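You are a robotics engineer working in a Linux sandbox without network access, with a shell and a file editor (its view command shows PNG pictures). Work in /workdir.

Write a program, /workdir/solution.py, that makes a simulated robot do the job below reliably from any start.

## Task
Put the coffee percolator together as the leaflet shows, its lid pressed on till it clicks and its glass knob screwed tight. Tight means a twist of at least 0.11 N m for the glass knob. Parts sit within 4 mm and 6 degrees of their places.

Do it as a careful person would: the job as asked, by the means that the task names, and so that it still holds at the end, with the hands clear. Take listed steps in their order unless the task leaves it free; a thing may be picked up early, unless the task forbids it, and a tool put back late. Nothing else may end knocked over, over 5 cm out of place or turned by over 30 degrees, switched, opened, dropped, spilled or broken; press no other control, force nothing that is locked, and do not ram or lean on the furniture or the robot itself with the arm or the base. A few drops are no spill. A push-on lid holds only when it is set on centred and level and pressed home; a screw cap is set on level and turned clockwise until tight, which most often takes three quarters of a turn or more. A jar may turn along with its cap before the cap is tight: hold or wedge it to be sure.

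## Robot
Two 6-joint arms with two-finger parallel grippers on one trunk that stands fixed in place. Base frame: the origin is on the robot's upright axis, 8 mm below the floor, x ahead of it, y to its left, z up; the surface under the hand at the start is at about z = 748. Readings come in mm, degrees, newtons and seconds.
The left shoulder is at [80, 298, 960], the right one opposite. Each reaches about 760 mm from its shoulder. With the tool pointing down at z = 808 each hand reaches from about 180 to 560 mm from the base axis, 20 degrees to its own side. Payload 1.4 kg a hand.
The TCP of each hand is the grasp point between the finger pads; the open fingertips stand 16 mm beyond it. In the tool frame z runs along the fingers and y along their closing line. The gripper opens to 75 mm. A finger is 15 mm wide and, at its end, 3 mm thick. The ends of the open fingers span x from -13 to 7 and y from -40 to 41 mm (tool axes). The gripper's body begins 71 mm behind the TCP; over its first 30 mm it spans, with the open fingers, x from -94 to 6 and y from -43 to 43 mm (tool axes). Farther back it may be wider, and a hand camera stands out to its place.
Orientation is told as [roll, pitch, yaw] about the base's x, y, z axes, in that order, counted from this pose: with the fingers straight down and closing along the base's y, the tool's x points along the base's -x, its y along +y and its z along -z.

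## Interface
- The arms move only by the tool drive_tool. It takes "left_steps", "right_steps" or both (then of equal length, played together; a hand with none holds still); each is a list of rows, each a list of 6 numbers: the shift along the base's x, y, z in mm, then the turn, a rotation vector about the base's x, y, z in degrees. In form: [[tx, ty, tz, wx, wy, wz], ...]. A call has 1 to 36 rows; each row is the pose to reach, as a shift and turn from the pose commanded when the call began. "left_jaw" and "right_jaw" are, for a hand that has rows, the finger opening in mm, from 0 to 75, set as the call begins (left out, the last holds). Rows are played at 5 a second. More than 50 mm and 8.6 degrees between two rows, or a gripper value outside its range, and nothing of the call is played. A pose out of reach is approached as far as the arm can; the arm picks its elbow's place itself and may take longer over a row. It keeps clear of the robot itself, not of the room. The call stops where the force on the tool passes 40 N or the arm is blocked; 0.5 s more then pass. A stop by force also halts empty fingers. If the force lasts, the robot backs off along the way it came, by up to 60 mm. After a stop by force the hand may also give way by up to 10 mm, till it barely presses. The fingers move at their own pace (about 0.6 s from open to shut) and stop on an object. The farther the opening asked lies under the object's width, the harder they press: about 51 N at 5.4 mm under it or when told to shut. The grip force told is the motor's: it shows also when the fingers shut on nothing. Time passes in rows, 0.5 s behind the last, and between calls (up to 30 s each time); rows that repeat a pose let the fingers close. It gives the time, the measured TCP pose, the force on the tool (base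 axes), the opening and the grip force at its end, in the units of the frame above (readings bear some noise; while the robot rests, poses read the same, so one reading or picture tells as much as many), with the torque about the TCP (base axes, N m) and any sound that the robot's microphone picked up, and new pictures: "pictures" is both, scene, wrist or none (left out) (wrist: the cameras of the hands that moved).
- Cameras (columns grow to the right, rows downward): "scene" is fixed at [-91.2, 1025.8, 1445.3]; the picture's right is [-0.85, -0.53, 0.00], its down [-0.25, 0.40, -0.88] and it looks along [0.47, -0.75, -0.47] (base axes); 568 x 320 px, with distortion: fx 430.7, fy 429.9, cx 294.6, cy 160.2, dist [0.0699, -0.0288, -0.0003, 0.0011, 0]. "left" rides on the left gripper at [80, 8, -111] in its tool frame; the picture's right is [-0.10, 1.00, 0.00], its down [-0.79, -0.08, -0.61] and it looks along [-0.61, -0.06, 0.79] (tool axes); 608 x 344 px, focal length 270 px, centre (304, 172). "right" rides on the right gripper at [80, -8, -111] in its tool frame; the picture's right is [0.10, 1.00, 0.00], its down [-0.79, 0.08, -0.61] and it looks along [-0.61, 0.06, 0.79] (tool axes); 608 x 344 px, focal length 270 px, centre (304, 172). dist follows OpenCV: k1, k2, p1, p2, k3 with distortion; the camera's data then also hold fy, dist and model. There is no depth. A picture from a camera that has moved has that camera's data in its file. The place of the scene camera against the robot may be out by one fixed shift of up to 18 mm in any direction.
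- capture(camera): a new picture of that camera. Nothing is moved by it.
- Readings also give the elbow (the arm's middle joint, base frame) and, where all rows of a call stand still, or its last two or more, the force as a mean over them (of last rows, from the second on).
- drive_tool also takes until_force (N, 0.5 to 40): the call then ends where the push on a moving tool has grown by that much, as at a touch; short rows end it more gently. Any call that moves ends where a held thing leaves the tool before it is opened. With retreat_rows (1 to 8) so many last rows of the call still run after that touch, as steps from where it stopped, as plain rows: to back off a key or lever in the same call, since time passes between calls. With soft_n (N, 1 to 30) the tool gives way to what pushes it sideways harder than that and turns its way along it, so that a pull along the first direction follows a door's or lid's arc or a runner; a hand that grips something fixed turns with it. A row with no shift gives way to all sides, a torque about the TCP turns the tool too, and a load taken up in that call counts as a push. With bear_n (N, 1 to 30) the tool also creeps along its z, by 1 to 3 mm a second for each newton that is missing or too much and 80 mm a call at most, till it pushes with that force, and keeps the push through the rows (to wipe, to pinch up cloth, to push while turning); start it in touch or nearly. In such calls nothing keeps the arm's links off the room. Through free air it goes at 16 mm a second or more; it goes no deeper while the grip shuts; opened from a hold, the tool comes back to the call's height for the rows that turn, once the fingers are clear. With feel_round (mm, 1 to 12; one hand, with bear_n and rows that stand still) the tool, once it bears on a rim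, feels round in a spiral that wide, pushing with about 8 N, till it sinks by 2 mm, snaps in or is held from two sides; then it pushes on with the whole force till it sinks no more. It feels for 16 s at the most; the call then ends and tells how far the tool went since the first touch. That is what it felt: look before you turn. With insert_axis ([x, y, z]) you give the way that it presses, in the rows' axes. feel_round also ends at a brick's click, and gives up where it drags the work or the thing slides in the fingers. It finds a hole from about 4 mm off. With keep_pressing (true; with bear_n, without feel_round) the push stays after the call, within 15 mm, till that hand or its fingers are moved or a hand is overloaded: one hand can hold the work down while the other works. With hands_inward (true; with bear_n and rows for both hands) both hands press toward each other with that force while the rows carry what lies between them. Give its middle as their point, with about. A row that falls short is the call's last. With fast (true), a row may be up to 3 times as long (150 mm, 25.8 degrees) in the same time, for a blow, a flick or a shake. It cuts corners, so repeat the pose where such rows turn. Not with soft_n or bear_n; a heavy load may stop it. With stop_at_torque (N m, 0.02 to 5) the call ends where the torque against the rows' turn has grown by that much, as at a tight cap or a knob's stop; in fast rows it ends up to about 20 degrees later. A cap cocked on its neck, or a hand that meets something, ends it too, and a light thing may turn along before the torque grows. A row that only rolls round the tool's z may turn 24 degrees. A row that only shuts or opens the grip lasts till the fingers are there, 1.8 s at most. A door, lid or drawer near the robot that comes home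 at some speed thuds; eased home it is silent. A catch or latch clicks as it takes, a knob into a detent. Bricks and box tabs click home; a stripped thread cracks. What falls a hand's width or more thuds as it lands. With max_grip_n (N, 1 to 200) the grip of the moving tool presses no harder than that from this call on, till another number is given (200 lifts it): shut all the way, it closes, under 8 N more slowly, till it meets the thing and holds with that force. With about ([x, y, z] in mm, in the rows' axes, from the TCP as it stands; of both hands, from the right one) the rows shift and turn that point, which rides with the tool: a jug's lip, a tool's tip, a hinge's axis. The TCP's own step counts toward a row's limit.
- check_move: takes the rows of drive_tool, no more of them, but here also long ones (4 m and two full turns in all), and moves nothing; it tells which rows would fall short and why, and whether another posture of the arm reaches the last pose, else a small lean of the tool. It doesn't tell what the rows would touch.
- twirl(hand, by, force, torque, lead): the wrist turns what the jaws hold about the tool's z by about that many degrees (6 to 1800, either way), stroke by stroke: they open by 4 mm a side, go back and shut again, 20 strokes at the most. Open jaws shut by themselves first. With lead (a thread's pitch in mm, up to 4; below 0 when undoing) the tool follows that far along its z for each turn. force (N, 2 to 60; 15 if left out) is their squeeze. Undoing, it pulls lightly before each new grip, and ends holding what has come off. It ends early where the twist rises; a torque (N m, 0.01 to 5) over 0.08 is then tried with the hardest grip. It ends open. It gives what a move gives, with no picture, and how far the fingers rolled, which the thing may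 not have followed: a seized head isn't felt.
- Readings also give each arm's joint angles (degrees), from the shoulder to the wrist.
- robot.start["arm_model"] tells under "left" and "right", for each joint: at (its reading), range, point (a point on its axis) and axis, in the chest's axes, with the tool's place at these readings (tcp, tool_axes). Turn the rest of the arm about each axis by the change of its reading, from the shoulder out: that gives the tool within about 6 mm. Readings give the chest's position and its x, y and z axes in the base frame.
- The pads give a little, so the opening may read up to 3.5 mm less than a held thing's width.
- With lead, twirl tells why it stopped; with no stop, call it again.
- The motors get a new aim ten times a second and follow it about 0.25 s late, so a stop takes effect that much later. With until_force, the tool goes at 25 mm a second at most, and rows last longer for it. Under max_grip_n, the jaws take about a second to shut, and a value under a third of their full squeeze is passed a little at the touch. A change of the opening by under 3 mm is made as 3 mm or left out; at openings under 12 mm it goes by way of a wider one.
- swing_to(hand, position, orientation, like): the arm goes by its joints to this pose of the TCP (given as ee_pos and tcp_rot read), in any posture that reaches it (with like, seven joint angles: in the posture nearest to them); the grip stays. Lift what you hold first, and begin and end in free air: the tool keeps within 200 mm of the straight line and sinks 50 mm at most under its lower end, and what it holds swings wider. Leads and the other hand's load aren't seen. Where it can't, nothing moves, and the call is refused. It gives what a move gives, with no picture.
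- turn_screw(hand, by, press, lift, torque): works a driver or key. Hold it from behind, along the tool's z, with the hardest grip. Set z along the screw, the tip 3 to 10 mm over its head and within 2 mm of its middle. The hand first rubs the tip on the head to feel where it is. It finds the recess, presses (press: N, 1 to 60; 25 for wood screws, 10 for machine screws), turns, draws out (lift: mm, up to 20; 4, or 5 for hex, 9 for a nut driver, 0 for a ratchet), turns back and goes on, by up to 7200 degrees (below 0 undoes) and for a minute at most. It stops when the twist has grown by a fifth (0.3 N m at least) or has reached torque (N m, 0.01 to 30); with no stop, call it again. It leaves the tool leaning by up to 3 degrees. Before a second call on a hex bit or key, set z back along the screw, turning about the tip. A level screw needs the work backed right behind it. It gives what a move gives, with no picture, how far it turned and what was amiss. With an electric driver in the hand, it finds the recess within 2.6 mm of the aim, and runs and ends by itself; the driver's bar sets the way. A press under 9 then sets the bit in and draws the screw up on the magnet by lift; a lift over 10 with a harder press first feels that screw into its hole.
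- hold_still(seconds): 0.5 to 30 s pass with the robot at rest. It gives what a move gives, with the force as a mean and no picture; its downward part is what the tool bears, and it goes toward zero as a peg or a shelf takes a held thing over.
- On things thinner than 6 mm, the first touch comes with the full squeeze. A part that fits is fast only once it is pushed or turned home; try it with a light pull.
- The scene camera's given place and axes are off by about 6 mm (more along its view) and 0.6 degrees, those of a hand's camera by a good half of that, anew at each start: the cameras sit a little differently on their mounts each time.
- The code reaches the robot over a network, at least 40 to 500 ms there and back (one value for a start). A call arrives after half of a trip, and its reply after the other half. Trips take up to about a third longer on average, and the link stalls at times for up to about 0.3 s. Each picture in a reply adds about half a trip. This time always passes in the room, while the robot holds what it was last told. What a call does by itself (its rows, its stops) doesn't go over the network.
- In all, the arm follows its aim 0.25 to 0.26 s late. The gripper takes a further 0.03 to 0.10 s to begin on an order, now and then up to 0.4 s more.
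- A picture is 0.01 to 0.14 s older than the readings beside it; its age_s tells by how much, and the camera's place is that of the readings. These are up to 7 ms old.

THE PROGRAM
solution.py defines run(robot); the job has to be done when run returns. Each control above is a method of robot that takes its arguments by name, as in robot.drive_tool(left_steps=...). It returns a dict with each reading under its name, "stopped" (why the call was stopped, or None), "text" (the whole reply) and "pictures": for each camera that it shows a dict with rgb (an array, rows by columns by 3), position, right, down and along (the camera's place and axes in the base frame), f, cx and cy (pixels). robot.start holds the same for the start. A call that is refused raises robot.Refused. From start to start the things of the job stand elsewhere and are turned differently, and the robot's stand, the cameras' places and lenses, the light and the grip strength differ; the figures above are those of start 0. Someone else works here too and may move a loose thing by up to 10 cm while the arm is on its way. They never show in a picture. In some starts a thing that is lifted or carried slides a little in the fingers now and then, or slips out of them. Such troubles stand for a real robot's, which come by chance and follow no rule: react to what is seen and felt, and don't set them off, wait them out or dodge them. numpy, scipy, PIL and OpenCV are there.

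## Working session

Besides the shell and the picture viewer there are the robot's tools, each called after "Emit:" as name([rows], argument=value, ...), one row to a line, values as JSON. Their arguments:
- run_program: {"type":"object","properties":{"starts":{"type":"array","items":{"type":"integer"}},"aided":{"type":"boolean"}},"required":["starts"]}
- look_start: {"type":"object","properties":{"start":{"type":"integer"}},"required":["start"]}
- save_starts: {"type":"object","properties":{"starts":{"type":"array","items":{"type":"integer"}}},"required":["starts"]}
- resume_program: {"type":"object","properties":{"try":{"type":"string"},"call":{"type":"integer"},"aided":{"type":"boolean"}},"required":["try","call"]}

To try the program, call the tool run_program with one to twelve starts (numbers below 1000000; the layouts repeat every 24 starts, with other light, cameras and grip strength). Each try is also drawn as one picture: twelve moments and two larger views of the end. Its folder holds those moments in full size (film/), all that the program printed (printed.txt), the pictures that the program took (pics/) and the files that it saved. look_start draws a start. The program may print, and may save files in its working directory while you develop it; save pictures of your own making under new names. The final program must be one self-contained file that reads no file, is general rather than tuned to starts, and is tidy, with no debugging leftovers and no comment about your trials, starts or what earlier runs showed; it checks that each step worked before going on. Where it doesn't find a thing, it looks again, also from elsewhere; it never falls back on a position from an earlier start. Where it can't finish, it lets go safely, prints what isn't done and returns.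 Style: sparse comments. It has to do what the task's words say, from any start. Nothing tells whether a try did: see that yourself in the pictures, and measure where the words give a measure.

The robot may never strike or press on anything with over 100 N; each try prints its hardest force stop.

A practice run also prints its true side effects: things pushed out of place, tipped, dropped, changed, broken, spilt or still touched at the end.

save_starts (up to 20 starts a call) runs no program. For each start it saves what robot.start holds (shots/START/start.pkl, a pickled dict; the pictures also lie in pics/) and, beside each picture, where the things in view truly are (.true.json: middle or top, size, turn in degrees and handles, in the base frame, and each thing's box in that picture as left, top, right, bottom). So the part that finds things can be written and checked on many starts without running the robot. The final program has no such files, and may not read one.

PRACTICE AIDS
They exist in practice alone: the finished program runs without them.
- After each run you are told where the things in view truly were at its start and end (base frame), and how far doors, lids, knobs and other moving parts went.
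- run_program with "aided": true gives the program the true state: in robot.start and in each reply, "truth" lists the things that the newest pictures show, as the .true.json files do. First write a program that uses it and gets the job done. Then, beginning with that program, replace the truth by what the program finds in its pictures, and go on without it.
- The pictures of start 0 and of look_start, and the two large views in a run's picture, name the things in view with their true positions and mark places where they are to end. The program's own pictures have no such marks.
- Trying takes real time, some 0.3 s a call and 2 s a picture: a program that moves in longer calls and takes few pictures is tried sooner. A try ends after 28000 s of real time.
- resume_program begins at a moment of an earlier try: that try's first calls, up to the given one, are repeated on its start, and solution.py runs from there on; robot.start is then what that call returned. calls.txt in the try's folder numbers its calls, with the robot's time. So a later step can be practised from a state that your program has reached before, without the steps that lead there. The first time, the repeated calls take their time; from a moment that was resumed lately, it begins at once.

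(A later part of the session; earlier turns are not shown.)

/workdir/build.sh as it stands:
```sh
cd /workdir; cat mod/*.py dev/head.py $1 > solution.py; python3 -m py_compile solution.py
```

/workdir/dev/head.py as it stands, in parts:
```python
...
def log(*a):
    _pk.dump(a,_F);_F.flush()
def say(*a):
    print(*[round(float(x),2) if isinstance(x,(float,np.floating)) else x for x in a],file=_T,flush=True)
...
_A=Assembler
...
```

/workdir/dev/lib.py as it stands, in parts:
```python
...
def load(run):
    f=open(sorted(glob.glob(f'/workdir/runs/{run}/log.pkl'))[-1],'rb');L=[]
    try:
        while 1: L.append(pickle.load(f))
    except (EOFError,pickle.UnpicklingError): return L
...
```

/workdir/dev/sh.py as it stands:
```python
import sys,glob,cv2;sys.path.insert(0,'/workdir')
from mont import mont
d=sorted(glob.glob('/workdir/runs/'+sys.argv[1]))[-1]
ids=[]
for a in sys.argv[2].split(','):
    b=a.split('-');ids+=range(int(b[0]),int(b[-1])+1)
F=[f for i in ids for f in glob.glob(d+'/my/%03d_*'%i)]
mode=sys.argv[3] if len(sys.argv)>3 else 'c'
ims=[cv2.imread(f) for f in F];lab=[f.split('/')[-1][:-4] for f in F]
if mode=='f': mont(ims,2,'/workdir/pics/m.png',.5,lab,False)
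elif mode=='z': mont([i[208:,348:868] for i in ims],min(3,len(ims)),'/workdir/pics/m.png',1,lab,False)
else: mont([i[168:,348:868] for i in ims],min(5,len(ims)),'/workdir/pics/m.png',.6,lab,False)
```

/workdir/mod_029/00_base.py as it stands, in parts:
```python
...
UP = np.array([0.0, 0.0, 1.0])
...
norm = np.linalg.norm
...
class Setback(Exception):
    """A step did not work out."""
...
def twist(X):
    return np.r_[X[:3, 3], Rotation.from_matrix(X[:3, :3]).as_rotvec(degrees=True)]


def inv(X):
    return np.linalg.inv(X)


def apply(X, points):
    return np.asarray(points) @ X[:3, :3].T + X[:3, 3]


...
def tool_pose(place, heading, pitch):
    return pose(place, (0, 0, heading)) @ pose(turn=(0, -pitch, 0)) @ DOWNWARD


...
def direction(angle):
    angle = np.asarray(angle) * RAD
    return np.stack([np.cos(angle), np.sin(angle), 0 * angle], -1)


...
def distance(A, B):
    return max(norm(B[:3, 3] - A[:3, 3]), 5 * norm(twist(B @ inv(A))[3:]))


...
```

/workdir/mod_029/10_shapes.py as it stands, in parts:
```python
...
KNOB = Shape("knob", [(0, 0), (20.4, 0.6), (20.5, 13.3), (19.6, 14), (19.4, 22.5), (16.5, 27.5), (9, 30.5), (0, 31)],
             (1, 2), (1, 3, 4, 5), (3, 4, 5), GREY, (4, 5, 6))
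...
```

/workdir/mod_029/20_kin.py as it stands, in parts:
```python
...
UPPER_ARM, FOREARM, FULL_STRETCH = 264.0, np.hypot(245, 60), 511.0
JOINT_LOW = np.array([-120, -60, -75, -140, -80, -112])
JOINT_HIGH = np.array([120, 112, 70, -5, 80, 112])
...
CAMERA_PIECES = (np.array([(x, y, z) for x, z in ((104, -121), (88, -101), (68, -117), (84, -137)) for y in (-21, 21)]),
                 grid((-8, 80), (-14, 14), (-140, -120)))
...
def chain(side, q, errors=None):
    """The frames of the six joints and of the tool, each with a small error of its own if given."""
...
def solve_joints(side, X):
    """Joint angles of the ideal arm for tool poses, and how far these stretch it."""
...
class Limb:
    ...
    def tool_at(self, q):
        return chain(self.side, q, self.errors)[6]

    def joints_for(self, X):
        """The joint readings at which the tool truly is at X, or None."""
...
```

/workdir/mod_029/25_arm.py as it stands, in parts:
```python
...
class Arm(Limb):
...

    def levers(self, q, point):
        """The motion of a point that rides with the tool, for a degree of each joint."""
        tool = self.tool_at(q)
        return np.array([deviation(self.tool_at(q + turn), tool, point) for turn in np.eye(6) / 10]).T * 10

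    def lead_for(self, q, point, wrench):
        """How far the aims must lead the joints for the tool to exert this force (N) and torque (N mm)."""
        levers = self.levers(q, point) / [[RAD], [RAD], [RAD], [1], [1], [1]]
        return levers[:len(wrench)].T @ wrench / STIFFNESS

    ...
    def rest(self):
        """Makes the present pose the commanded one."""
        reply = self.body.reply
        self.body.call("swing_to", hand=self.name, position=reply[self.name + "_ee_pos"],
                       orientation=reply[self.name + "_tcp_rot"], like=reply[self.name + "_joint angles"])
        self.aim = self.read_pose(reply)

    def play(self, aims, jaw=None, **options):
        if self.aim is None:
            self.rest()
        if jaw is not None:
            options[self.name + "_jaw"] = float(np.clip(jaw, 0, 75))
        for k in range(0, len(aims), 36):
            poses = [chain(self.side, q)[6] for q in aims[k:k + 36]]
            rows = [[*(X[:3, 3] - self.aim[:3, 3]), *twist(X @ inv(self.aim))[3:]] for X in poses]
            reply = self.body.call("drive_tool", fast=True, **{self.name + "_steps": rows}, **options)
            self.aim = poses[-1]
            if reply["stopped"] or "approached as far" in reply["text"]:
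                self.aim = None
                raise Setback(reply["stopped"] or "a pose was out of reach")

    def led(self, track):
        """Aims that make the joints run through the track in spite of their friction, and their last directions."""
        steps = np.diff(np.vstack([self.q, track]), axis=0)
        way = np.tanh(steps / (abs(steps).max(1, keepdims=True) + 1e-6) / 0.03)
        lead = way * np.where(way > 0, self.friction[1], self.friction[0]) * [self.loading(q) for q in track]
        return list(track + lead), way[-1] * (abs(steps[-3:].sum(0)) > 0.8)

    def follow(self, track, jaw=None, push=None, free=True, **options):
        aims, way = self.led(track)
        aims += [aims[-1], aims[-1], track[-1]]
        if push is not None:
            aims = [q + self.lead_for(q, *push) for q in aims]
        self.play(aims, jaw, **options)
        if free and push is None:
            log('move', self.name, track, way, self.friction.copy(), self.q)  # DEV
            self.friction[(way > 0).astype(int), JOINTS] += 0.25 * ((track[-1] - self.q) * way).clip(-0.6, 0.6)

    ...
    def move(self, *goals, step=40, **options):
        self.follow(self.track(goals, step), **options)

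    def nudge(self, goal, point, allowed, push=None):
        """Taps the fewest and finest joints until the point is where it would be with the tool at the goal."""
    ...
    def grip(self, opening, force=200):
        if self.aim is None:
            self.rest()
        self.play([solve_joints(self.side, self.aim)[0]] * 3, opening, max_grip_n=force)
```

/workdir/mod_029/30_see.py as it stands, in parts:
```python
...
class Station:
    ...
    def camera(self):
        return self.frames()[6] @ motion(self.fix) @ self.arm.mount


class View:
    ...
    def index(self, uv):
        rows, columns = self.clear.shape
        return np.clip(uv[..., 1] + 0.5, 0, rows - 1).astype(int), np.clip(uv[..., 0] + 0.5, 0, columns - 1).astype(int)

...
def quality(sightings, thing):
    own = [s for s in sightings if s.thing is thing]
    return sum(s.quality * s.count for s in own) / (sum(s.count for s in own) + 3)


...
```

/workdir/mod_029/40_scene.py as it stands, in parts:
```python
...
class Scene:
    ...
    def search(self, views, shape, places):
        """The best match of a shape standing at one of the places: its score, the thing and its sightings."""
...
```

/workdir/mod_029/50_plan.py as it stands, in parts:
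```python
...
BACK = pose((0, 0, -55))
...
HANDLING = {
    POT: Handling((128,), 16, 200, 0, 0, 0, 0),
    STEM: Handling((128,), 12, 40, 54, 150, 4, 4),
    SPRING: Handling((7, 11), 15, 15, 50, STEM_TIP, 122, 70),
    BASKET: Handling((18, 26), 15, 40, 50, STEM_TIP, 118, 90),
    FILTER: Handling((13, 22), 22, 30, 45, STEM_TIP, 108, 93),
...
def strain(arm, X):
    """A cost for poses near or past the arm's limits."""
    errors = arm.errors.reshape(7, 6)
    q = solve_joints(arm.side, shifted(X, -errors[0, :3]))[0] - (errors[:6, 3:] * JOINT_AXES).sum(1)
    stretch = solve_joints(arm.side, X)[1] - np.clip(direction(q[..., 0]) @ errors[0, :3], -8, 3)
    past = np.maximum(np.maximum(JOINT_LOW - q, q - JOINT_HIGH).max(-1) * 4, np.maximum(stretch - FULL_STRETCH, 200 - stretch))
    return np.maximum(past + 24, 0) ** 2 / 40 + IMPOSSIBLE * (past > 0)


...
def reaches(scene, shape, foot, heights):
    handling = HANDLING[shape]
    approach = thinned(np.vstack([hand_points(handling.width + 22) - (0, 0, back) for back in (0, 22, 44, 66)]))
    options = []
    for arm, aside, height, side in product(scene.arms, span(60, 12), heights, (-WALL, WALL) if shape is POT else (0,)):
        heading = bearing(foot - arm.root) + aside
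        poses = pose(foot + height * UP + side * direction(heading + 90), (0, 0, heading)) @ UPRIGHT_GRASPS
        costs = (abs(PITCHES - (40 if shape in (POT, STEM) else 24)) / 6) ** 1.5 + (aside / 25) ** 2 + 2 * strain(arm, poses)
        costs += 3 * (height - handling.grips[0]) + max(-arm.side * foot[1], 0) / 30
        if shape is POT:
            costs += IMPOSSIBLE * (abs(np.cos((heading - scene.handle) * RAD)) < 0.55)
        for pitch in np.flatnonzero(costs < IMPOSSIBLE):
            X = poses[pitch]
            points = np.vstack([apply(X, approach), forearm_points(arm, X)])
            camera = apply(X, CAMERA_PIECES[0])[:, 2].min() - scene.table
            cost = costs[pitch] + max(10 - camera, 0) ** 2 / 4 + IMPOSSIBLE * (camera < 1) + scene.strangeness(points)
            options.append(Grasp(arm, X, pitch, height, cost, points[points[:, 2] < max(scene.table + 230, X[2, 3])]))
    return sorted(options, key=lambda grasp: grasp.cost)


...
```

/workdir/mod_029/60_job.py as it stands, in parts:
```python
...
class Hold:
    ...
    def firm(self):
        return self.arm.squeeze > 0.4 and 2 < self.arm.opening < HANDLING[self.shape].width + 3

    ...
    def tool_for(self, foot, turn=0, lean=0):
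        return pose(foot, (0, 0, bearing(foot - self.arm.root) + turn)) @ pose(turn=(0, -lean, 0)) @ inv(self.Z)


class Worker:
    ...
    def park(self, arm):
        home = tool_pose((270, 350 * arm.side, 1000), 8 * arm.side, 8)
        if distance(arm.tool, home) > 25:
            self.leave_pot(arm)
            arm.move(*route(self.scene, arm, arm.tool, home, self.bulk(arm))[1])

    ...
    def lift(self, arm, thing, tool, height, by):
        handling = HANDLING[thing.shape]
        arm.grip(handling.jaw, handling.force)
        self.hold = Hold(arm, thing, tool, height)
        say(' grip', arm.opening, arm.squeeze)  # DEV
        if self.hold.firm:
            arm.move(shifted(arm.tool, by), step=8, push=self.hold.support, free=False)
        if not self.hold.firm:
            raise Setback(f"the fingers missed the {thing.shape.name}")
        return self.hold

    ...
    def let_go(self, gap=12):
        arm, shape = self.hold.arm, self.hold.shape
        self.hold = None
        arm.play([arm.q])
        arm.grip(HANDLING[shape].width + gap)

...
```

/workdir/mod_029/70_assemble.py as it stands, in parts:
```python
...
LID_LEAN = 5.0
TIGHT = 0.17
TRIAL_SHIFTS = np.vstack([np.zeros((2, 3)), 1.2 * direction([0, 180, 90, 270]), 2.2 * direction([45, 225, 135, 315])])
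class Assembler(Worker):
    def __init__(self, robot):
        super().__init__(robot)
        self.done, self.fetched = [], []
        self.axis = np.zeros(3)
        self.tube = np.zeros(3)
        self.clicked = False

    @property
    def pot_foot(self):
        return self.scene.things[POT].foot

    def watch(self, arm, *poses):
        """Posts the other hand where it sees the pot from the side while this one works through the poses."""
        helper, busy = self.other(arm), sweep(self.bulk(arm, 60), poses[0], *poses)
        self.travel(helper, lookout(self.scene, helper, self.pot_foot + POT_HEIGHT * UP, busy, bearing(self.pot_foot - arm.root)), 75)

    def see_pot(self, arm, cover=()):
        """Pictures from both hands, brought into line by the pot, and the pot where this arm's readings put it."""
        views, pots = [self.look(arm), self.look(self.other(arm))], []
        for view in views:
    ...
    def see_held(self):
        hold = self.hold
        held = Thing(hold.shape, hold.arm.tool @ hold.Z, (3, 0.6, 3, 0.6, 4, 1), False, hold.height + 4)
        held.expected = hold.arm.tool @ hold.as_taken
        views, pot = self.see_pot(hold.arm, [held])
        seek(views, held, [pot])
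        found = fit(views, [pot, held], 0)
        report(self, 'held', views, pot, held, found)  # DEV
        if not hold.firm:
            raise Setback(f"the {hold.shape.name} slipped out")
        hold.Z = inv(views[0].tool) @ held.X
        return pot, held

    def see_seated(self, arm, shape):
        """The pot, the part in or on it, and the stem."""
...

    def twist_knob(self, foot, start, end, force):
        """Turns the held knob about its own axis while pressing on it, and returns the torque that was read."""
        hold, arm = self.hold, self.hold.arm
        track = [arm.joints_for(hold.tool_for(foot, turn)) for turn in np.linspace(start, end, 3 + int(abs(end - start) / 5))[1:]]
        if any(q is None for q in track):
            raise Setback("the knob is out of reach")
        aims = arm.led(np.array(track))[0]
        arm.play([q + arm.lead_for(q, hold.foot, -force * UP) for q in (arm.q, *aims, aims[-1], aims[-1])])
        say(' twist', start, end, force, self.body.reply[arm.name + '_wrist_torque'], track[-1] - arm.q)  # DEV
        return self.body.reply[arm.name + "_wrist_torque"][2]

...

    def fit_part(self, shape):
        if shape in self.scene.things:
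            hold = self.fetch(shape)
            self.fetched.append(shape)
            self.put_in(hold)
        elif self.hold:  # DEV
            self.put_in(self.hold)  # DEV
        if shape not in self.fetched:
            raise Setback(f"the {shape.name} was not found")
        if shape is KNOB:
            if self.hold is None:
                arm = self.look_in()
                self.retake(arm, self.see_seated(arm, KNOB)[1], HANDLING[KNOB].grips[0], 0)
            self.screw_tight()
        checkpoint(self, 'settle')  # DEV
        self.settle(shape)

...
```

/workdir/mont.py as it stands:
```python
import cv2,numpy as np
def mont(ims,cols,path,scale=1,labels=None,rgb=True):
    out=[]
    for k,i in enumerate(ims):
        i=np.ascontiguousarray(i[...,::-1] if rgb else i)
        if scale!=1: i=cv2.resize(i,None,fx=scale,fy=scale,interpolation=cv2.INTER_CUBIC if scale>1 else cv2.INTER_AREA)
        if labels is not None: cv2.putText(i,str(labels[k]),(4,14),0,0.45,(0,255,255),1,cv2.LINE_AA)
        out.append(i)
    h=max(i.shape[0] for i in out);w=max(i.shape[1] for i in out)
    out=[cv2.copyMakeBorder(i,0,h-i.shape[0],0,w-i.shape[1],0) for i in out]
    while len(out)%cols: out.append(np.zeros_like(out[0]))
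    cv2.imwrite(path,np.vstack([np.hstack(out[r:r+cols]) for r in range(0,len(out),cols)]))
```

```bash
cd /workdir && for s in 22 8; do ./L 029_start$s | tail -17 | cut -c1-100; echo; done; python3 dev/sh.py 029_start5 119-122 z
```

```text
 twist -15 -30 6 [0.01,0.11,0.08] [-0.34 -0.43 0.03 -0.02 -0.24 0.07]
 twist -30 -45 6 [0.05,0.09,0.07] [-0.27 -0.44 0.1 -0.14 0.03 0.46]
#132#133 seat knob [-0.3 0.1 170.3] t0.4 [(.79,180 .68,28)] T[-0.6 -0.2 171. ] t0 
 twist 45 30 6 [-0.13,-0.08,0.08] [-0.22 0.27 -0.94 1.06 -0.24 -0. ]
 twist 30 15 6 [-0.09,0.05,0.06] [-0.26 -0.05 -0.4 0.52 -0.13 0.46]
 twist 15 0 6 [-0.16,0.02,0.06] [-0.33 -0.18 -0.33 0.43 -0.34 0.25]
 twist 0 -15 6 [-0.06,0.09,0.26] [-0.18 -0.56 0.05 0.57 0.44 1.36]
 twist -17 -25 14 [-0.15,0.0,0.19] [-0.31 -0.93 0.78 0.35 0.17 1.26]
 twist -15 -30 6 [-0.09,0.17,0.14] [0.01 -0.93 0.15 2.09 -0.15 1.17]
 twist -30 -45 6 [-0.04,0.23,0.21] [-0.26 -0.62 0.06 0.73 -0.1 1.28]
 twist -47 -55 14 [0.1,0.16,0.23] [-0.1 -1.04 1.37 -0.71 0.11 1.6 ]
#134#135 seat knob [-0.4 0.2 169.8] t0.4 [(.76,180 .68,26)] T[-0.7 -1. 170. ] t0 
 twist 45 30 6 [-0.17,-0.06,0.18] [-0.26 0.28 -0.71 -0.1 0.06 0.44]
 twist 28 20 14 [-0.15,0.01,0.26] [-0.13 0.07 -0.93 1.14 0.25 1.26]
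== ck 558 settle 831.6
#136#137 seat knob [0.2 -2.6 171.2] t0.1 [(.79,126 .69,84)] T[-0. -0.4 170. ] t0 
END [stem,spring,basket,filter,plate,lid,seal ring,knob] 845.9 565

#115#116 seat knob [1.7 0.2 170.1] t0.7 [(.79,193 .74,38)] T[0.1 0.5 172. ] t0 
 twist 45 30 6 [-0.32,0.11,0.08] [-0.27 0.03 -0.23 0.13 -0.72 0.25]
 twist 30 15 6 [-0.31,0.14,0.05] [-0.31 -0.19 0.08 -0.13 -0.86 0.33]
 twist 15 0 6 [-0.18,0.21,0.07] [-0.37 -0.21 -0.01 -0.05 -0.86 0.26]
 twist 0 -15 6 [-0.18,0.27,0.08] [-0.38 -0.27 -0.14 0.05 -0.77 0.53]
 twist -15 -30 6 [-0.11,0.33,0.05] [-0.34 -0.1 -0.41 0.23 -0.74 0.58]
 twist -30 -45 6 [-0.02,0.43,0.05] [-0.2 -0.49 0.24 -0.27 -0.6 0.49]
#117#118 seat knob [1.1 0.1 169.7] t0.2 [(.75,193 .79,37)] T[1.1 -0.5 171. ] t0 
 twist 45 30 6 [-0.24,0.0,0.07] [-0.25 0.22 -0.72 0.45 -0.57 0.3 ]
 twist 30 15 6 [-0.23,0.04,0.08] [-0.25 -0.22 0.04 -0.06 -0.45 0.33]
 twist 15 0 6 [-0.13,0.3,0.1] [-0.3 -0.13 -0.29 0.15 -0.59 0.18]
 twist 0 -15 6 [-0.15,0.24,0.08] [-0.28 -0.34 -0.03 -0.05 -0.56 0.19]
 twist -15 -30 6 [0.07,0.12,0.22] [-0.2 -0.34 -0.12 0.22 -0.29 1.24]
 twist -32 -40 14 [0.01,0.15,0.37] [-0.04 -0.29 0.13 0.45 0.11 2.24]
== ck 544 settle 876.6
#119#120 seat knob [-1.3 -1.7 170.4] t0.4 [(.81,136 .74,80)] T[1.3 0.5 170. ] t0 
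END [stem,spring,basket,filter,plate,lid,seal ring,knob] 895.3 552
```

View /workdir/pics/m.png

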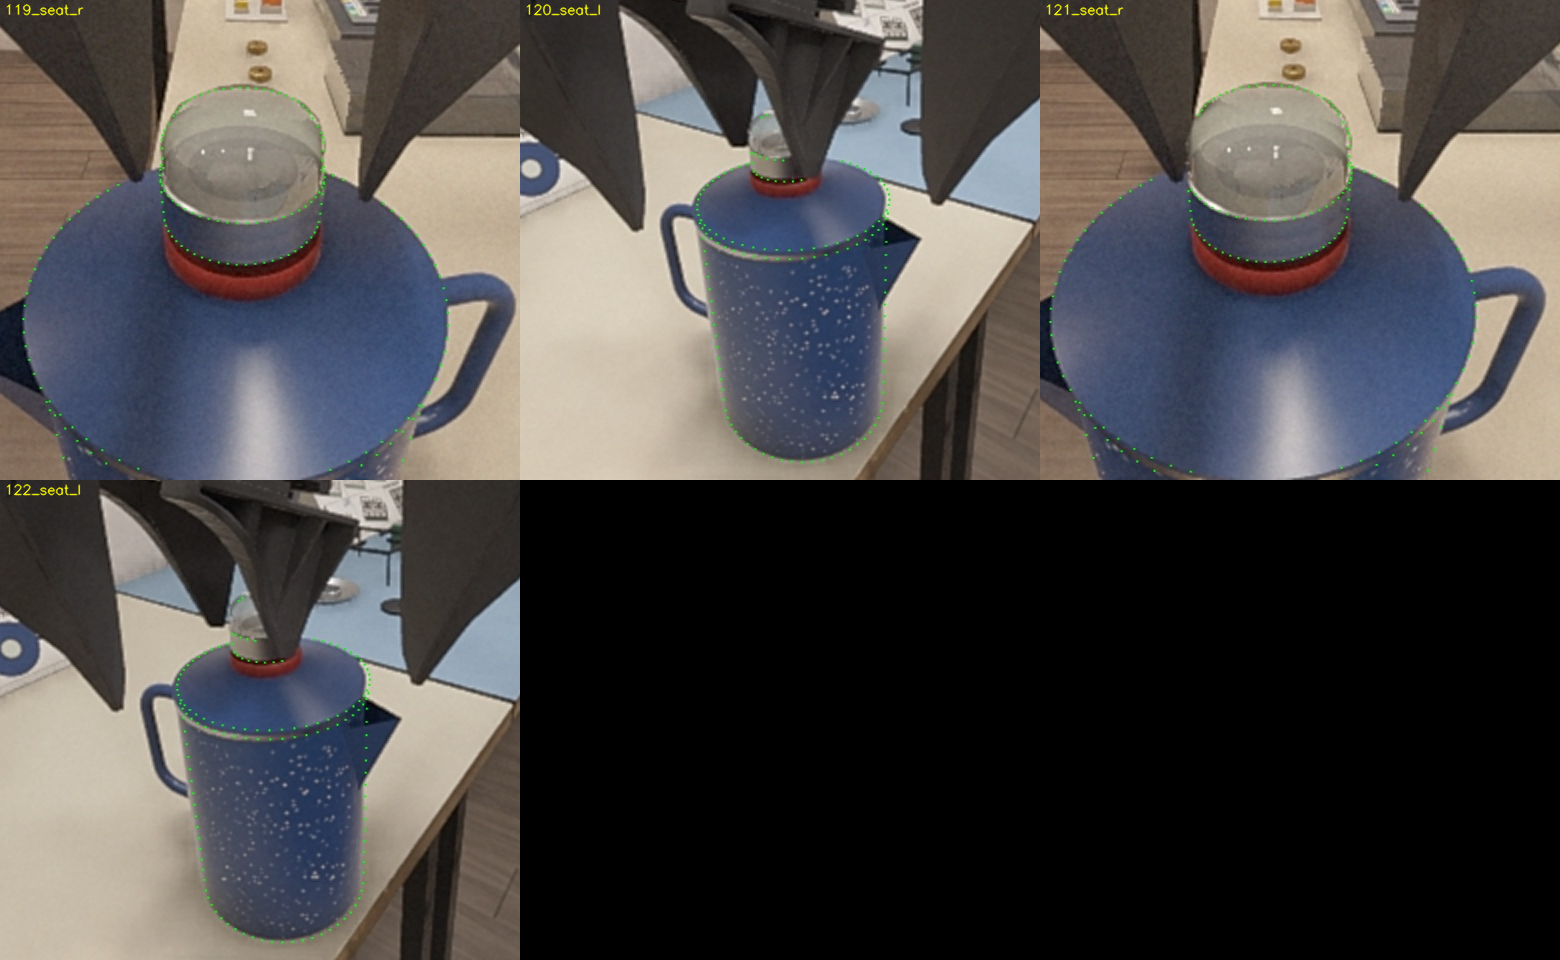

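```bash
cd /workdir && ./L 029_start8 | grep -A12 "ck 36[0-9] seal" | cut -c1-150 | head -20; sed -n '310,311p;337p' runs/029_start8/calls.txt | cut -c1-300; grep -h " grip" runs/029*/log.txt | tr '\n' ';'; cat > dev/a.py <<'E'
from dev.lib import *
st=pickle.load(open('shots/8/start.pkl','rb'));print(st.keys());print({k:(v.keys() if isinstance(v,dict) else v) for k,v in st['arm_model'].items()})
E
python3 -m dev.a
```

```text
== ck 363 seal ring 569.8
seal ring left cost 2.43 pitch 27.0 h 2 t 569.8
#82 pick [(.88,182)] [2.23 -1.82 0.69] [26.91 -6.44 -49.48]
#83 pick [(.88,182 .77,246)] [2.76 -2.37 -0.28] [-0.09 0.12 -1.65]
#84 pick [(.87,182 .78,247)] [2.69 -2.3 -0.16] [-0.44 0.62 0.61]
 grip 36.0 1.1
== ck 380 over pot 606.0
#85#86 held seal [-1.3 3.5 212.2] t0.5 [(.79,206 .55,199 .79,335 .81,49)] T[-2.1 3.9 212. ] t1 
#87#88 held seal [-0.1 0.7 184.9] t0.9 [(.81,171 .52,201 .81,295 .8,41)] T[-0.1 0.9 185. ] t1 
#89#90 held seal [-0.2 -0.1 185. ] t0.8 [(.81,168 .55,201 .81,295 .82,42)] T[-0.1 -0.1 185. ] t1 
== ck 394 settle 619.9
#91#92 seat seal [0.1 -0.2 161.8] t0.7 [(.68,105 .78,52)] T[0.9 0.9 162. ] t0 
== ck 399 knob 626.0
310 480.4 s drive_tool
311 481.4 s swing_to
337 527.8 s drive_tool
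 grip 3.9 57.6; grip 6.9 47.0; grip 14.0 15.2; grip 13.4 36.3; grip 6.6 40.8; grip 21.7 26.2; grip 6.5 52.1; grip 19.4 38.1; grip 25.1 33.7; grip 36.6 0.0; grip 36.2 0.0; grip 33.9 10.2; grip 39.8 22.0; grip 3.8 55.1; grip 6.7 44.0; grip 6.5 38.4; grip 14.1 14.9; grip 13.0 36.5; grip 21.0 26.2; grip 19.3 37.3; grip 24.6 33.2; grip 36.8 1.0; grip 39.5 21.2; grip 3.8 52.7; grip 7.0 43.3; grip 13.8 12.0; grip 13.8 39.4; grip 13.1 34.4; grip 21.0 30.8; grip 20.6 36.6; grip 25.0 36.1; grip 36.0 1.1; grip 38.7 24.7;dict_keys(['stopped', 'text', 'clock', 'left_ee_pos', 'left_tcp_rot', 'left_ft_force', 'left_wrist_torque', 'left_opening', 'left_grasp_force', 'left_joint angles', 'left_elbow', 'right_ee_pos', 'right_tcp_rot', 'right_ft_force', 'right_wrist_torque', 'right_opening', 'right_grasp_force', 'right_joint angles', 'right_elbow', 'chest position', 'chest axes', 'pictures', 'arm_model'])
{'left': dict_keys(['at', 'range', 'point', 'axis', 'slides', 'tcp', 'tool_axes']), 'right': dict_keys(['at', 'range', 'point', 'axis', 'slides', 'tcp', 'tool_axes'])}
```

View /workdir/runs/029_start8/film.png

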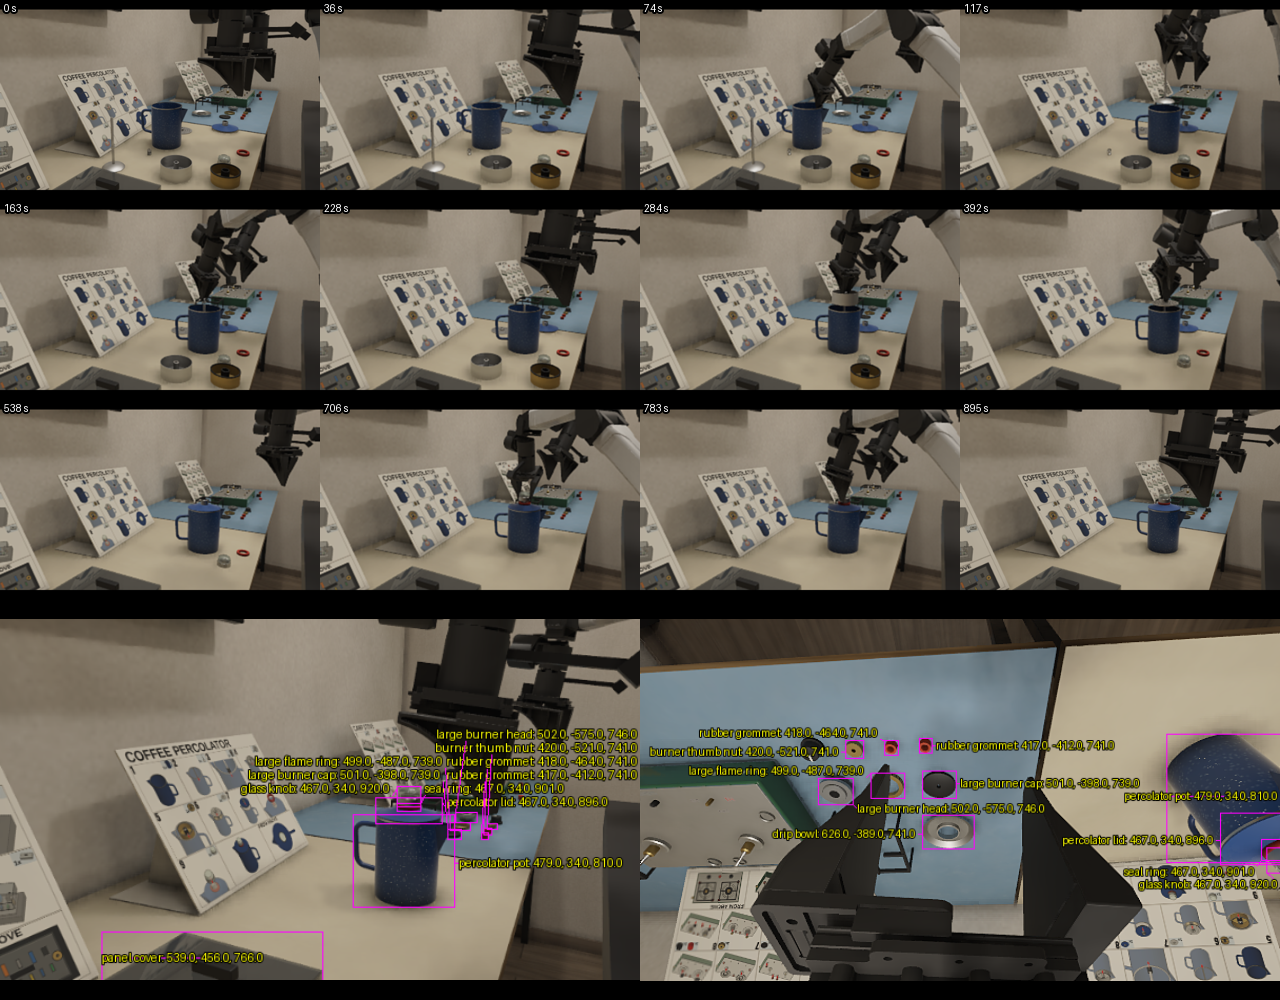

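```bash
cd /workdir && cat > dev/e7.py <<'E'

def run(robot):
    job=_A(robot)
    for arm in job.arms: job.park(arm)
    for arm in job.arms:
      for hd in (20,0,-20,-35,-50,-65,-80):
        for pitch in (8,25,45):
            for z in (750,850,950,1010):
                rs=list(range(450,100,-10))
                P=[tool_pose(arm.root+r*direction(hd*arm.side)+z*UP,hd*arm.side,pitch) for r in rs]
                rows=[[*(X[:3,3]-arm.aim[:3,3]),*twist(X@inv(arm.aim))[3:]] for X in P]
                r=robot.check_move(**{arm.name+'_steps':rows})
                log('chk',arm.name,hd,pitch,z,P,{k:v for k,v in r.items() if k!='pictures'})
E
sh build.sh dev/e7.py
```

```text
(no output)
```

Emit:
run_program(starts=[8], aided=true)

```text
start 8: the program ran to its end; ended at 46 s after 172 calls; force stops 0; side effects: none; picture: runs/030_start8/film.png
truly, at the start (base frame, mm): percolator pot middle [609.0, 73.0, 810.0], turned 8.0 degrees; pump stem middle [650.0, 308.0, 813.0], turned 147.0 degrees; stem spring middle [603.0, 181.0, 745.0], turned -1.0 degrees; coffee basket middle [465.0, 257.0, 755.0], turned -85.0 degrees; mesh filter middle [336.0, 222.0, 751.0], turned -120.0 degrees; spreader plate middle [610.0, -95.0, 742.0], turned -108.0 degrees; seal ring middle [328.0, 19.0, 739.0], turned 153.0 degrees; percolator lid middle [450.0, -207.0, 754.0], turned 79.0 degrees; glass knob middle [363.0, 131.0, 750.0], turned 2.0 degrees; cover thumb nut middle [363.0, 506.0, 741.0], turned -88.0 degrees; panel cover middle [539.0, 456.0, 766.0], turned 2.0 degrees; cover thumb nut middle [360.0, 581.0, 741.0], turned -88.0 degrees
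truly, at the end (base frame, mm): percolator pot middle [609.0, 73.0, 810.0], turned 8.0 degrees; pump stem middle [650.0, 308.0, 813.0], turned 147.0 degrees; stem spring middle [603.0, 181.0, 745.0], turned -1.0 degrees; coffee basket middle [465.0, 257.0, 755.0], turned -85.0 degrees; mesh filter middle [336.0, 222.0, 751.0], turned -120.0 degrees; spreader plate middle [610.0, -95.0, 742.0], turned -108.0 degrees; seal ring middle [328.0, 19.0, 739.0], turned 153.0 degrees; percolator lid middle [450.0, -207.0, 754.0], turned 79.0 degrees; glass knob middle [363.0, 131.0, 750.0], turned 2.0 degrees; rubber grommet middle [417.0, -412.0, 741.0], turned -88.0 degrees; cover thumb nut middle [363.0, 506.0, 741.0], turned -88.0 degrees; rubber grommet middle [418.0, -464.0, 741.0], turned -88.0 degrees; burner thumb nut middle [420.0, -521.0, 741.0], turned -88.0 degrees; large burner cap middle [501.0, -398.0, 739.0], turned -88.0 degrees; cover thumb nut middle [360.0, 581.0, 741.0], turned -88.0 degrees; panel cover middle [539.0, 456.0, 766.0], turned 2.0 degrees
```

```bash
cd /workdir && cat > dev/a.py <<'E'
from dev.lib import *
L=[l for l in load('030_start8') if l[0]=='chk']
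for l in L[50:54]: print(l[1:5],l[6]['text'][:700])
E
python3 -m dev.a
```

```text
('left', -50, 8, 950) left hand would fall short: row 35 (row 35: the arm would meet the robot's body; short by 6.0 mm and 0.0 degrees; no clear posture reaches the last pose from here; it does with the tool turned by [-10.0, 11.0, -2.0] degrees about the base axes)
('left', -50, 8, 1010) left hand would fall short: row 1, 2, 3, 4 (row 1: joint 4 at its end (1 is at the shoulder); short by 43.0 mm and 6.0 degrees; another posture of the arm reaches the last pose)
('left', -50, 25, 750) left hand would fall short: row 16, 17, 18, 19, 20, 21, 22, 23, 24, 25, 26, 27, 28, 29, 30, 31, 32, 33, 34, 35 (row 16: the arm would meet the robot's body; short by 7.0 mm and 0.0 degrees; no clear posture reaches the last pose from here)
('left', -50, 25, 850) left hand would fall short: row 24, 25, 26, 27, 28, 29, 30, 31, 32, 33, 34, 35 (row 24: the arm would meet the robot's body; short by 5.0 mm and 0.0 degrees; no clear posture reaches the last pose from here)
```

```bash
cd /workdir && cat > dev/a.py <<'E'
from dev.lib import *
import re
L=[l for l in load('030_start8') if l[0]=='chk']
T={}
for l in L:
    m=re.search(r'row ([\d, ]+) \(row \d+: ([^;]*)',l[6]['text']);s='ok'
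    if m:
        rows=[int(x) for x in m[1].split(',')];k=36
        while k-1 in rows: k-=1
        why='B' if 'body' in m[2] else 'J' if 'joint' in m[2] else m[2][:30]
        s='%d%s'%(460-10*k,why if k==rows[0] else '?')
        if k<36: s+='/%d'%solve_joints(1 if l[1]=='left' else -1,l[5][k-1])[1]
    T.setdefault((l[1][0],l[2]),[]).append(s)
for k,v in T.items(): print(k,' '.join(v[:4]),'|',' '.join(v[4:8]),'|',' '.join(v[8:]))
M=[l for l in load('029_start8') if l[0]=='move' and l[1]=='left']
for l in M:
    X=chain(1,l[2][-1])[6]
    if norm(X[:2,3]-(310,35))<30: print(np.array([np.r_[q,chain(1,q)[6][:3,3]] for q in l[2]]).round()[-16:]);break
E
python3 -m dev.a
```

```text
('l', 20) 220B/212 180B/216 110B/254 100? | 250B/170 190B/166 170B/243 ok | 240B/81 200B/99 220B/200 150B/251
('l', 0) 210B/203 180B/216 110B/254 100? | 240B/160 190B/166 170B/243 ok | 230J/71 190B/96 220B/200 150B/251
('l', -20) 220B/212 180B/216 110B/254 100? | 250B/170 190B/166 170B/243 ok | 240B/81 200B/99 220B/200 150B/251
('l', -35) 240B/232 180B/216 110B/254 100? | 260B/180 190B/166 170B/243 ok | 250B/91 200B/99 220B/200 150B/251
('l', -50) 270B/262 210B/240 110B/254 100? | 300B/219 220B/187 170B/243 ok | 280B/121 230B/115 220B/200 150B/251
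('l', -65) 390B/381 340B/356 110B/254 100? | 410B/329 340B/287 170B/243 ok | 450B/291 350B/211 220B/200 150B/251
('l', -80) 450B/441 450B/460 110B/254 100? | 450B/369 450B/389 170B/243 ok | 450B/291 450B/305 220B/200 150B/251
('r', 20) 220B/212 180B/216 110B/254 100? | 250B/170 190B/166 170B/243 ok | 240B/81 200B/99 220B/200 150B/251
('r', 0) 210B/203 180B/216 110B/254 100? | 240B/160 190B/166 170B/243 ok | 230J/71 190B/96 220B/200 150B/251
('r', -20) 220B/212 180B/216 110B/254 100? | 250B/170 190B/166 170B/243 ok | 240B/81 200B/99 220B/200 150B/251
('r', -35) 240B/232 180B/216 110B/254 100? | 260B/180 190B/166 170B/243 ok | 250B/91 200B/99 220B/200 150B/251
('r', -50) 270B/262 210B/240 110B/254 100? | 300B/219 220B/187 170B/243 ok | 280B/121 230B/115 220B/200 150B/251
('r', -65) 390B/381 340B/356 110B/254 100? | 410B/329 340B/287 170B/243 ok | 450B/291 350B/211 220B/200 150B/251
('r', -80) 450B/441 450B/460 110B/254 100? | 450B/369 450B/389 170B/243 ok | 450B/291 450B/305 220B/200 150B/251
[[  5. -11.  21. -18.   1.  -2. 274. 313. 992.]
 [ -4. -12.  23. -21.  -0.  -9. 277. 278. 988.]
 [-13. -12.  24. -24.  -2. -16. 280. 242. 984.]
 [-22. -11.  24. -27.  -4. -22. 283. 207. 980.]
 [-29.  -8.  23. -30.  -7. -27. 286. 171. 976.]
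 [-36.  -5.  21. -32.  -9. -32. 290. 135. 972.]
 [-42.  -1.  18. -35. -12. -35. 294. 100. 968.]
 [-47.   4.  14. -37. -14. -37. 297.  64. 964.]
 [-50.   8.  11. -38. -16. -39. 300.  39. 961.]
 [-52.   9.  10. -38. -16. -39. 301.  28. 960.]
 [-52.  11.  17. -47. -16. -39. 301.  28. 920.]
 [-52.  13.  23. -56. -16. -39. 301.  28. 881.]
 [-52.  17.  28. -65. -16. -39. 300.  28. 841.]
 [-52.  21.  31. -71. -16. -39. 300.  27. 814.]
 [-52.  23.  31. -74. -16. -39. 300.  27. 802.]]
```

```bash
cd /workdir && cat > dev/a.py <<'E'
from dev.lib import *
B=[(-35,8,750,240),(-50,8,750,270),(-50,8,850,210),(-65,8,750,390),(-65,8,850,340),(-35,25,750,260),(-50,25,750,300),(-50,25,850,220),(-65,25,750,410),(-65,25,850,340),(-50,45,750,280),(-50,45,850,230),(-65,45,850,350),(0,8,750,210),(0,25,750,240),(0,8,850,180),(0,25,850,190),(-20,25,750,250),(20,25,750,250)]
X=[tool_pose((60,300,0)+(r+5)*direction(h)+z*UP,h,p) for h,p,z,r in B]+[chain(1,[-52,24.5,31,-75,-16,-39])[6]]
for b,x in zip(B+[0],X):
    c=apply(x,CAMERA_PIECES[0]);print(b,apply(x,(80,8,-111)).round(),c[c[:,0].argmin()].round(),chain(1,solve_joints(1,x)[0])[3][:3,3].round())
E
python3 -m dev.a
```

```text
(-35, 8, 750, 240) [188. 220. 849.] [150. 211. 855.] [269. 154. 994.]
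(-50, 8, 750, 270) [182. 167. 849.] [144. 168. 855.] [243.  82. 994.]
(-50, 8, 850, 210) [143. 213. 949.] [105. 214. 955.] [ 205.  128. 1094.]
(-65, 8, 750, 390) [194.  31. 849.] [157.  42. 855.] [231. -67. 994.]
(-65, 8, 850, 340) [173.  77. 949.] [136.  87. 955.] [ 210.  -22. 1094.]
(-35, 25, 750, 260) [184. 223. 817.] [146. 214. 816.] [227. 183. 986.]
(-50, 25, 750, 300) [185. 163. 817.] [147. 164. 816.] [216. 114. 986.]
(-50, 25, 850, 220) [134. 224. 917.] [ 95. 226. 916.] [ 165.  175. 1086.]
(-65, 25, 750, 410) [192.  35. 817.] [155.  47. 816.] [209. -20. 986.]
(-65, 25, 850, 340) [163.  99. 917.] [125. 110. 916.] [ 180.   43. 1086.]
(-50, 45, 750, 280) [163. 190. 772.] [125. 190. 762.] [154. 188. 951.]
(-50, 45, 850, 230) [130. 229. 872.] [ 93. 228. 862.] [ 122.  226. 1051.]
(-65, 45, 850, 350) [160. 104. 872.] [124. 114. 862.] [ 151.  104. 1051.]
(0, 8, 750, 210) [180. 308. 849.] [155. 279. 855.] [285. 300. 994.]
(0, 25, 750, 240) [186. 308. 817.] [160. 279. 816.] [243. 300. 986.]
(0, 8, 850, 180) [150. 308. 949.] [125. 279. 955.] [ 255.  300. 1094.]
(0, 25, 850, 190) [136. 308. 917.] [110. 279. 916.] [ 193.  300. 1086.]
(-20, 25, 750, 250) [190. 261. 817.] [156. 243. 816.] [242. 234. 986.]
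(20, 25, 750, 250) [185. 354. 817.] [156. 357. 816.] [242. 366. 986.]
0 [185.  53. 860.] [154.  29. 859.] [ 256.   50. 1032.]
```

```bash
cd /workdir && cat > dev/a.py <<'E'
from dev.ed import sub
sub('50','''    past = np.maximum(np.maximum(JOINT_LOW - q, q - JOINT_HIGH).max(-1) * 4, np.maximum(stretch - FULL_STRETCH, 200 - stretch))
''','''    camera = (X @ arm.mount)[..., :3, 3] - errors[0, :3]
    past = np.max([np.maximum(JOINT_LOW - q, q - JOINT_HIGH).max(-1) * 4, stretch - FULL_STRETCH, 200 - stretch,
                   np.minimum(TRUNK_FRONT - camera[..., 0], TRUNK_TOP - camera[..., 2])], 0)
''')
sub('20','JOINT_LOW = ','TRUNK_FRONT, TRUNK_TOP = 195.0, 1000.0\nJOINT_LOW = ')
sub('50','''+ (aside / 25) ** 2 + 2 * strain(arm, poses)
        costs += 3 *''','''+ (aside / 25) ** 2
        costs += 2 * np.maximum(strain(arm, poses), strain(arm, poses @ BACK))
        costs += 3 *''')
sub('25','''        if self.aim is None:
            self.rest()
        if jaw is not None:
            options[self.name + "_jaw"] = float(np.clip(jaw, 0, 75))
        for k in range(0, len(aims), 36):
''','''        if jaw is not None:
            options[self.name + "_jaw"] = float(np.clip(jaw, 0, 75))
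        for k in range(0, len(aims), 36):
            if self.aim is None:
                self.rest()
''')
sub('25','''            self.aim = poses[-1]
            if reply["stopped"] or "approached as far" in reply["text"]:
                self.aim = None
                raise Setback(reply["stopped"] or "a pose was out of reach")
''','''            self.aim = None if reply["stopped"] or "approached as far" in reply["text"] else poses[-1]
            if reply["stopped"]:
                raise Setback(reply["stopped"])
''')
sub('25','''        if free and push is None:
''','''        if distance(self.tool, self.tool_at(track[-1])) > 40:
            raise Setback("a pose was not reached")
        if free and push is None and self.aim is not None:
''')
sub('60','return self.arm.squeeze > 0.4 and 2 <','return 2 <')
sub('25','''    @property
    def squeeze(self):
        return self.body.reply[self.name + "_grasp_force"]

''','')
sub('60',"arm.opening, arm.squeeze)","arm.opening, self.body.reply[arm.name + '_grasp_force'])")
sub('70','''        if not hold.firm:
            raise Setback(f"the {hold.shape.name} slipped out")''','''        if not hold.firm or quality(found, held) < 0.35:
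            raise Setback(f"the {hold.shape.name} has slipped")''')
s=open('mod/70_assemble.py').read()
a=s.index('    def twist_knob');b=s.index('    def fit_part')
s=s[:a]+'''    def twist_knob(self, foot, start, end):
        """Turns the held knob about its own axis while pressing lightly on it."""
        hold, arm = self.hold, self.hold.arm
        track = [arm.joints_for(hold.tool_for(foot, turn)) for turn in np.linspace(start, end, 3 + int(abs(end - start) / 5))[1:]]
        if any(q is None for q in track):
            raise Setback("the knob is out of reach")
        aims = arm.led(np.array(track))[0]
        arm.play([q + arm.lead_for(q, hold.foot, -6 * UP) for q in (arm.q, *aims, aims[-1], aims[-1])])
        say(' twist', start, end, self.body.reply[arm.name + '_wrist_torque'], track[-1] - arm.q)  # DEV

    def tighten(self, enough):
        """Twists the knob with a bounded torque, bearing down so that the pot doesn't turn along."""
        hold, arm = self.hold, self.hold.arm
        q = arm.q
        for force in (18, 21, 24, 27, 30):
            q[5] = arm.q[5]
            arm.play([q + arm.lead_for(q, hold.foot, -np.r_[force * UP, torque * UP]) for torque in (100, 150, 300, 450, 450, 450)])
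            say(' tighten', force, self.body.reply[arm.name + '_wrist_torque'], self.body.reply[arm.name + '_ft_force'], arm.q - q)  # DEV
            if tight := arm.torque > enough:
                break
        arm.play([q + arm.lead_for(q, hold.foot, -force * share * UP) for share in (1, 0.6, 0.3, 0)])
        return tight

    def screw_tight(self):
        hold, arm = self.hold, self.hold.arm
        pot, knob = self.see_held()
        turns = [turn for turn in range(45, -46, -15) if abs(turn) < 20 or strain(arm, hold.tool_for(knob.foot, turn)) < 15]
        foot, now, loose = knob.foot, 0, []
        for _ in range(1100 // (turns[0] - turns[-1])):
            nearly = apply(inv(pot.X), knob.foot)[2] < HANDLING[KNOB].sits + 3
            for turn in [turn for turn in turns if turn < now and (nearly or turn in (0, turns[-1]))]:
                self.twist_knob(foot, now, turn)
                now = turn
                if len(loose) < 3 or arm.torque < np.median(loose) + TIGHT / 2:
                    loose.append(arm.torque)
                elif self.tighten(np.median(loose) + TIGHT):
                    self.let_go(17)
                    return
            self.let_go(17)
            foot, now = apply(arm.tool, hold.foot), turns[0]
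            arm.move(*(hold.tool_for(foot, turn) for turn in turns[-2::-1]), step=100)
            pot, knob, _ = self.see_seated(arm, KNOB)
            foot = knob.foot + 1.5 * UP
            arm.nudge(hold.tool_for(foot, now), hold.foot, (1, 1, 1.5, 2, 2, 8))
            arm.grip(0, HANDLING[KNOB].force)
            self.hold = hold
        raise Setback("the knob does not get tight")

'''+s[b:]
s=s.replace('TIGHT = 0.17','TIGHT = 0.18')
open('mod/70_assemble.py','w').write(s)
sub('25','''    def levers(''','''    @property
    def torque(self):
        return self.body.reply[self.name + "_wrist_torque"][2]

    def levers(''')
E
python3 -m dev.a && sh build.sh
```

```text
(no output)
```

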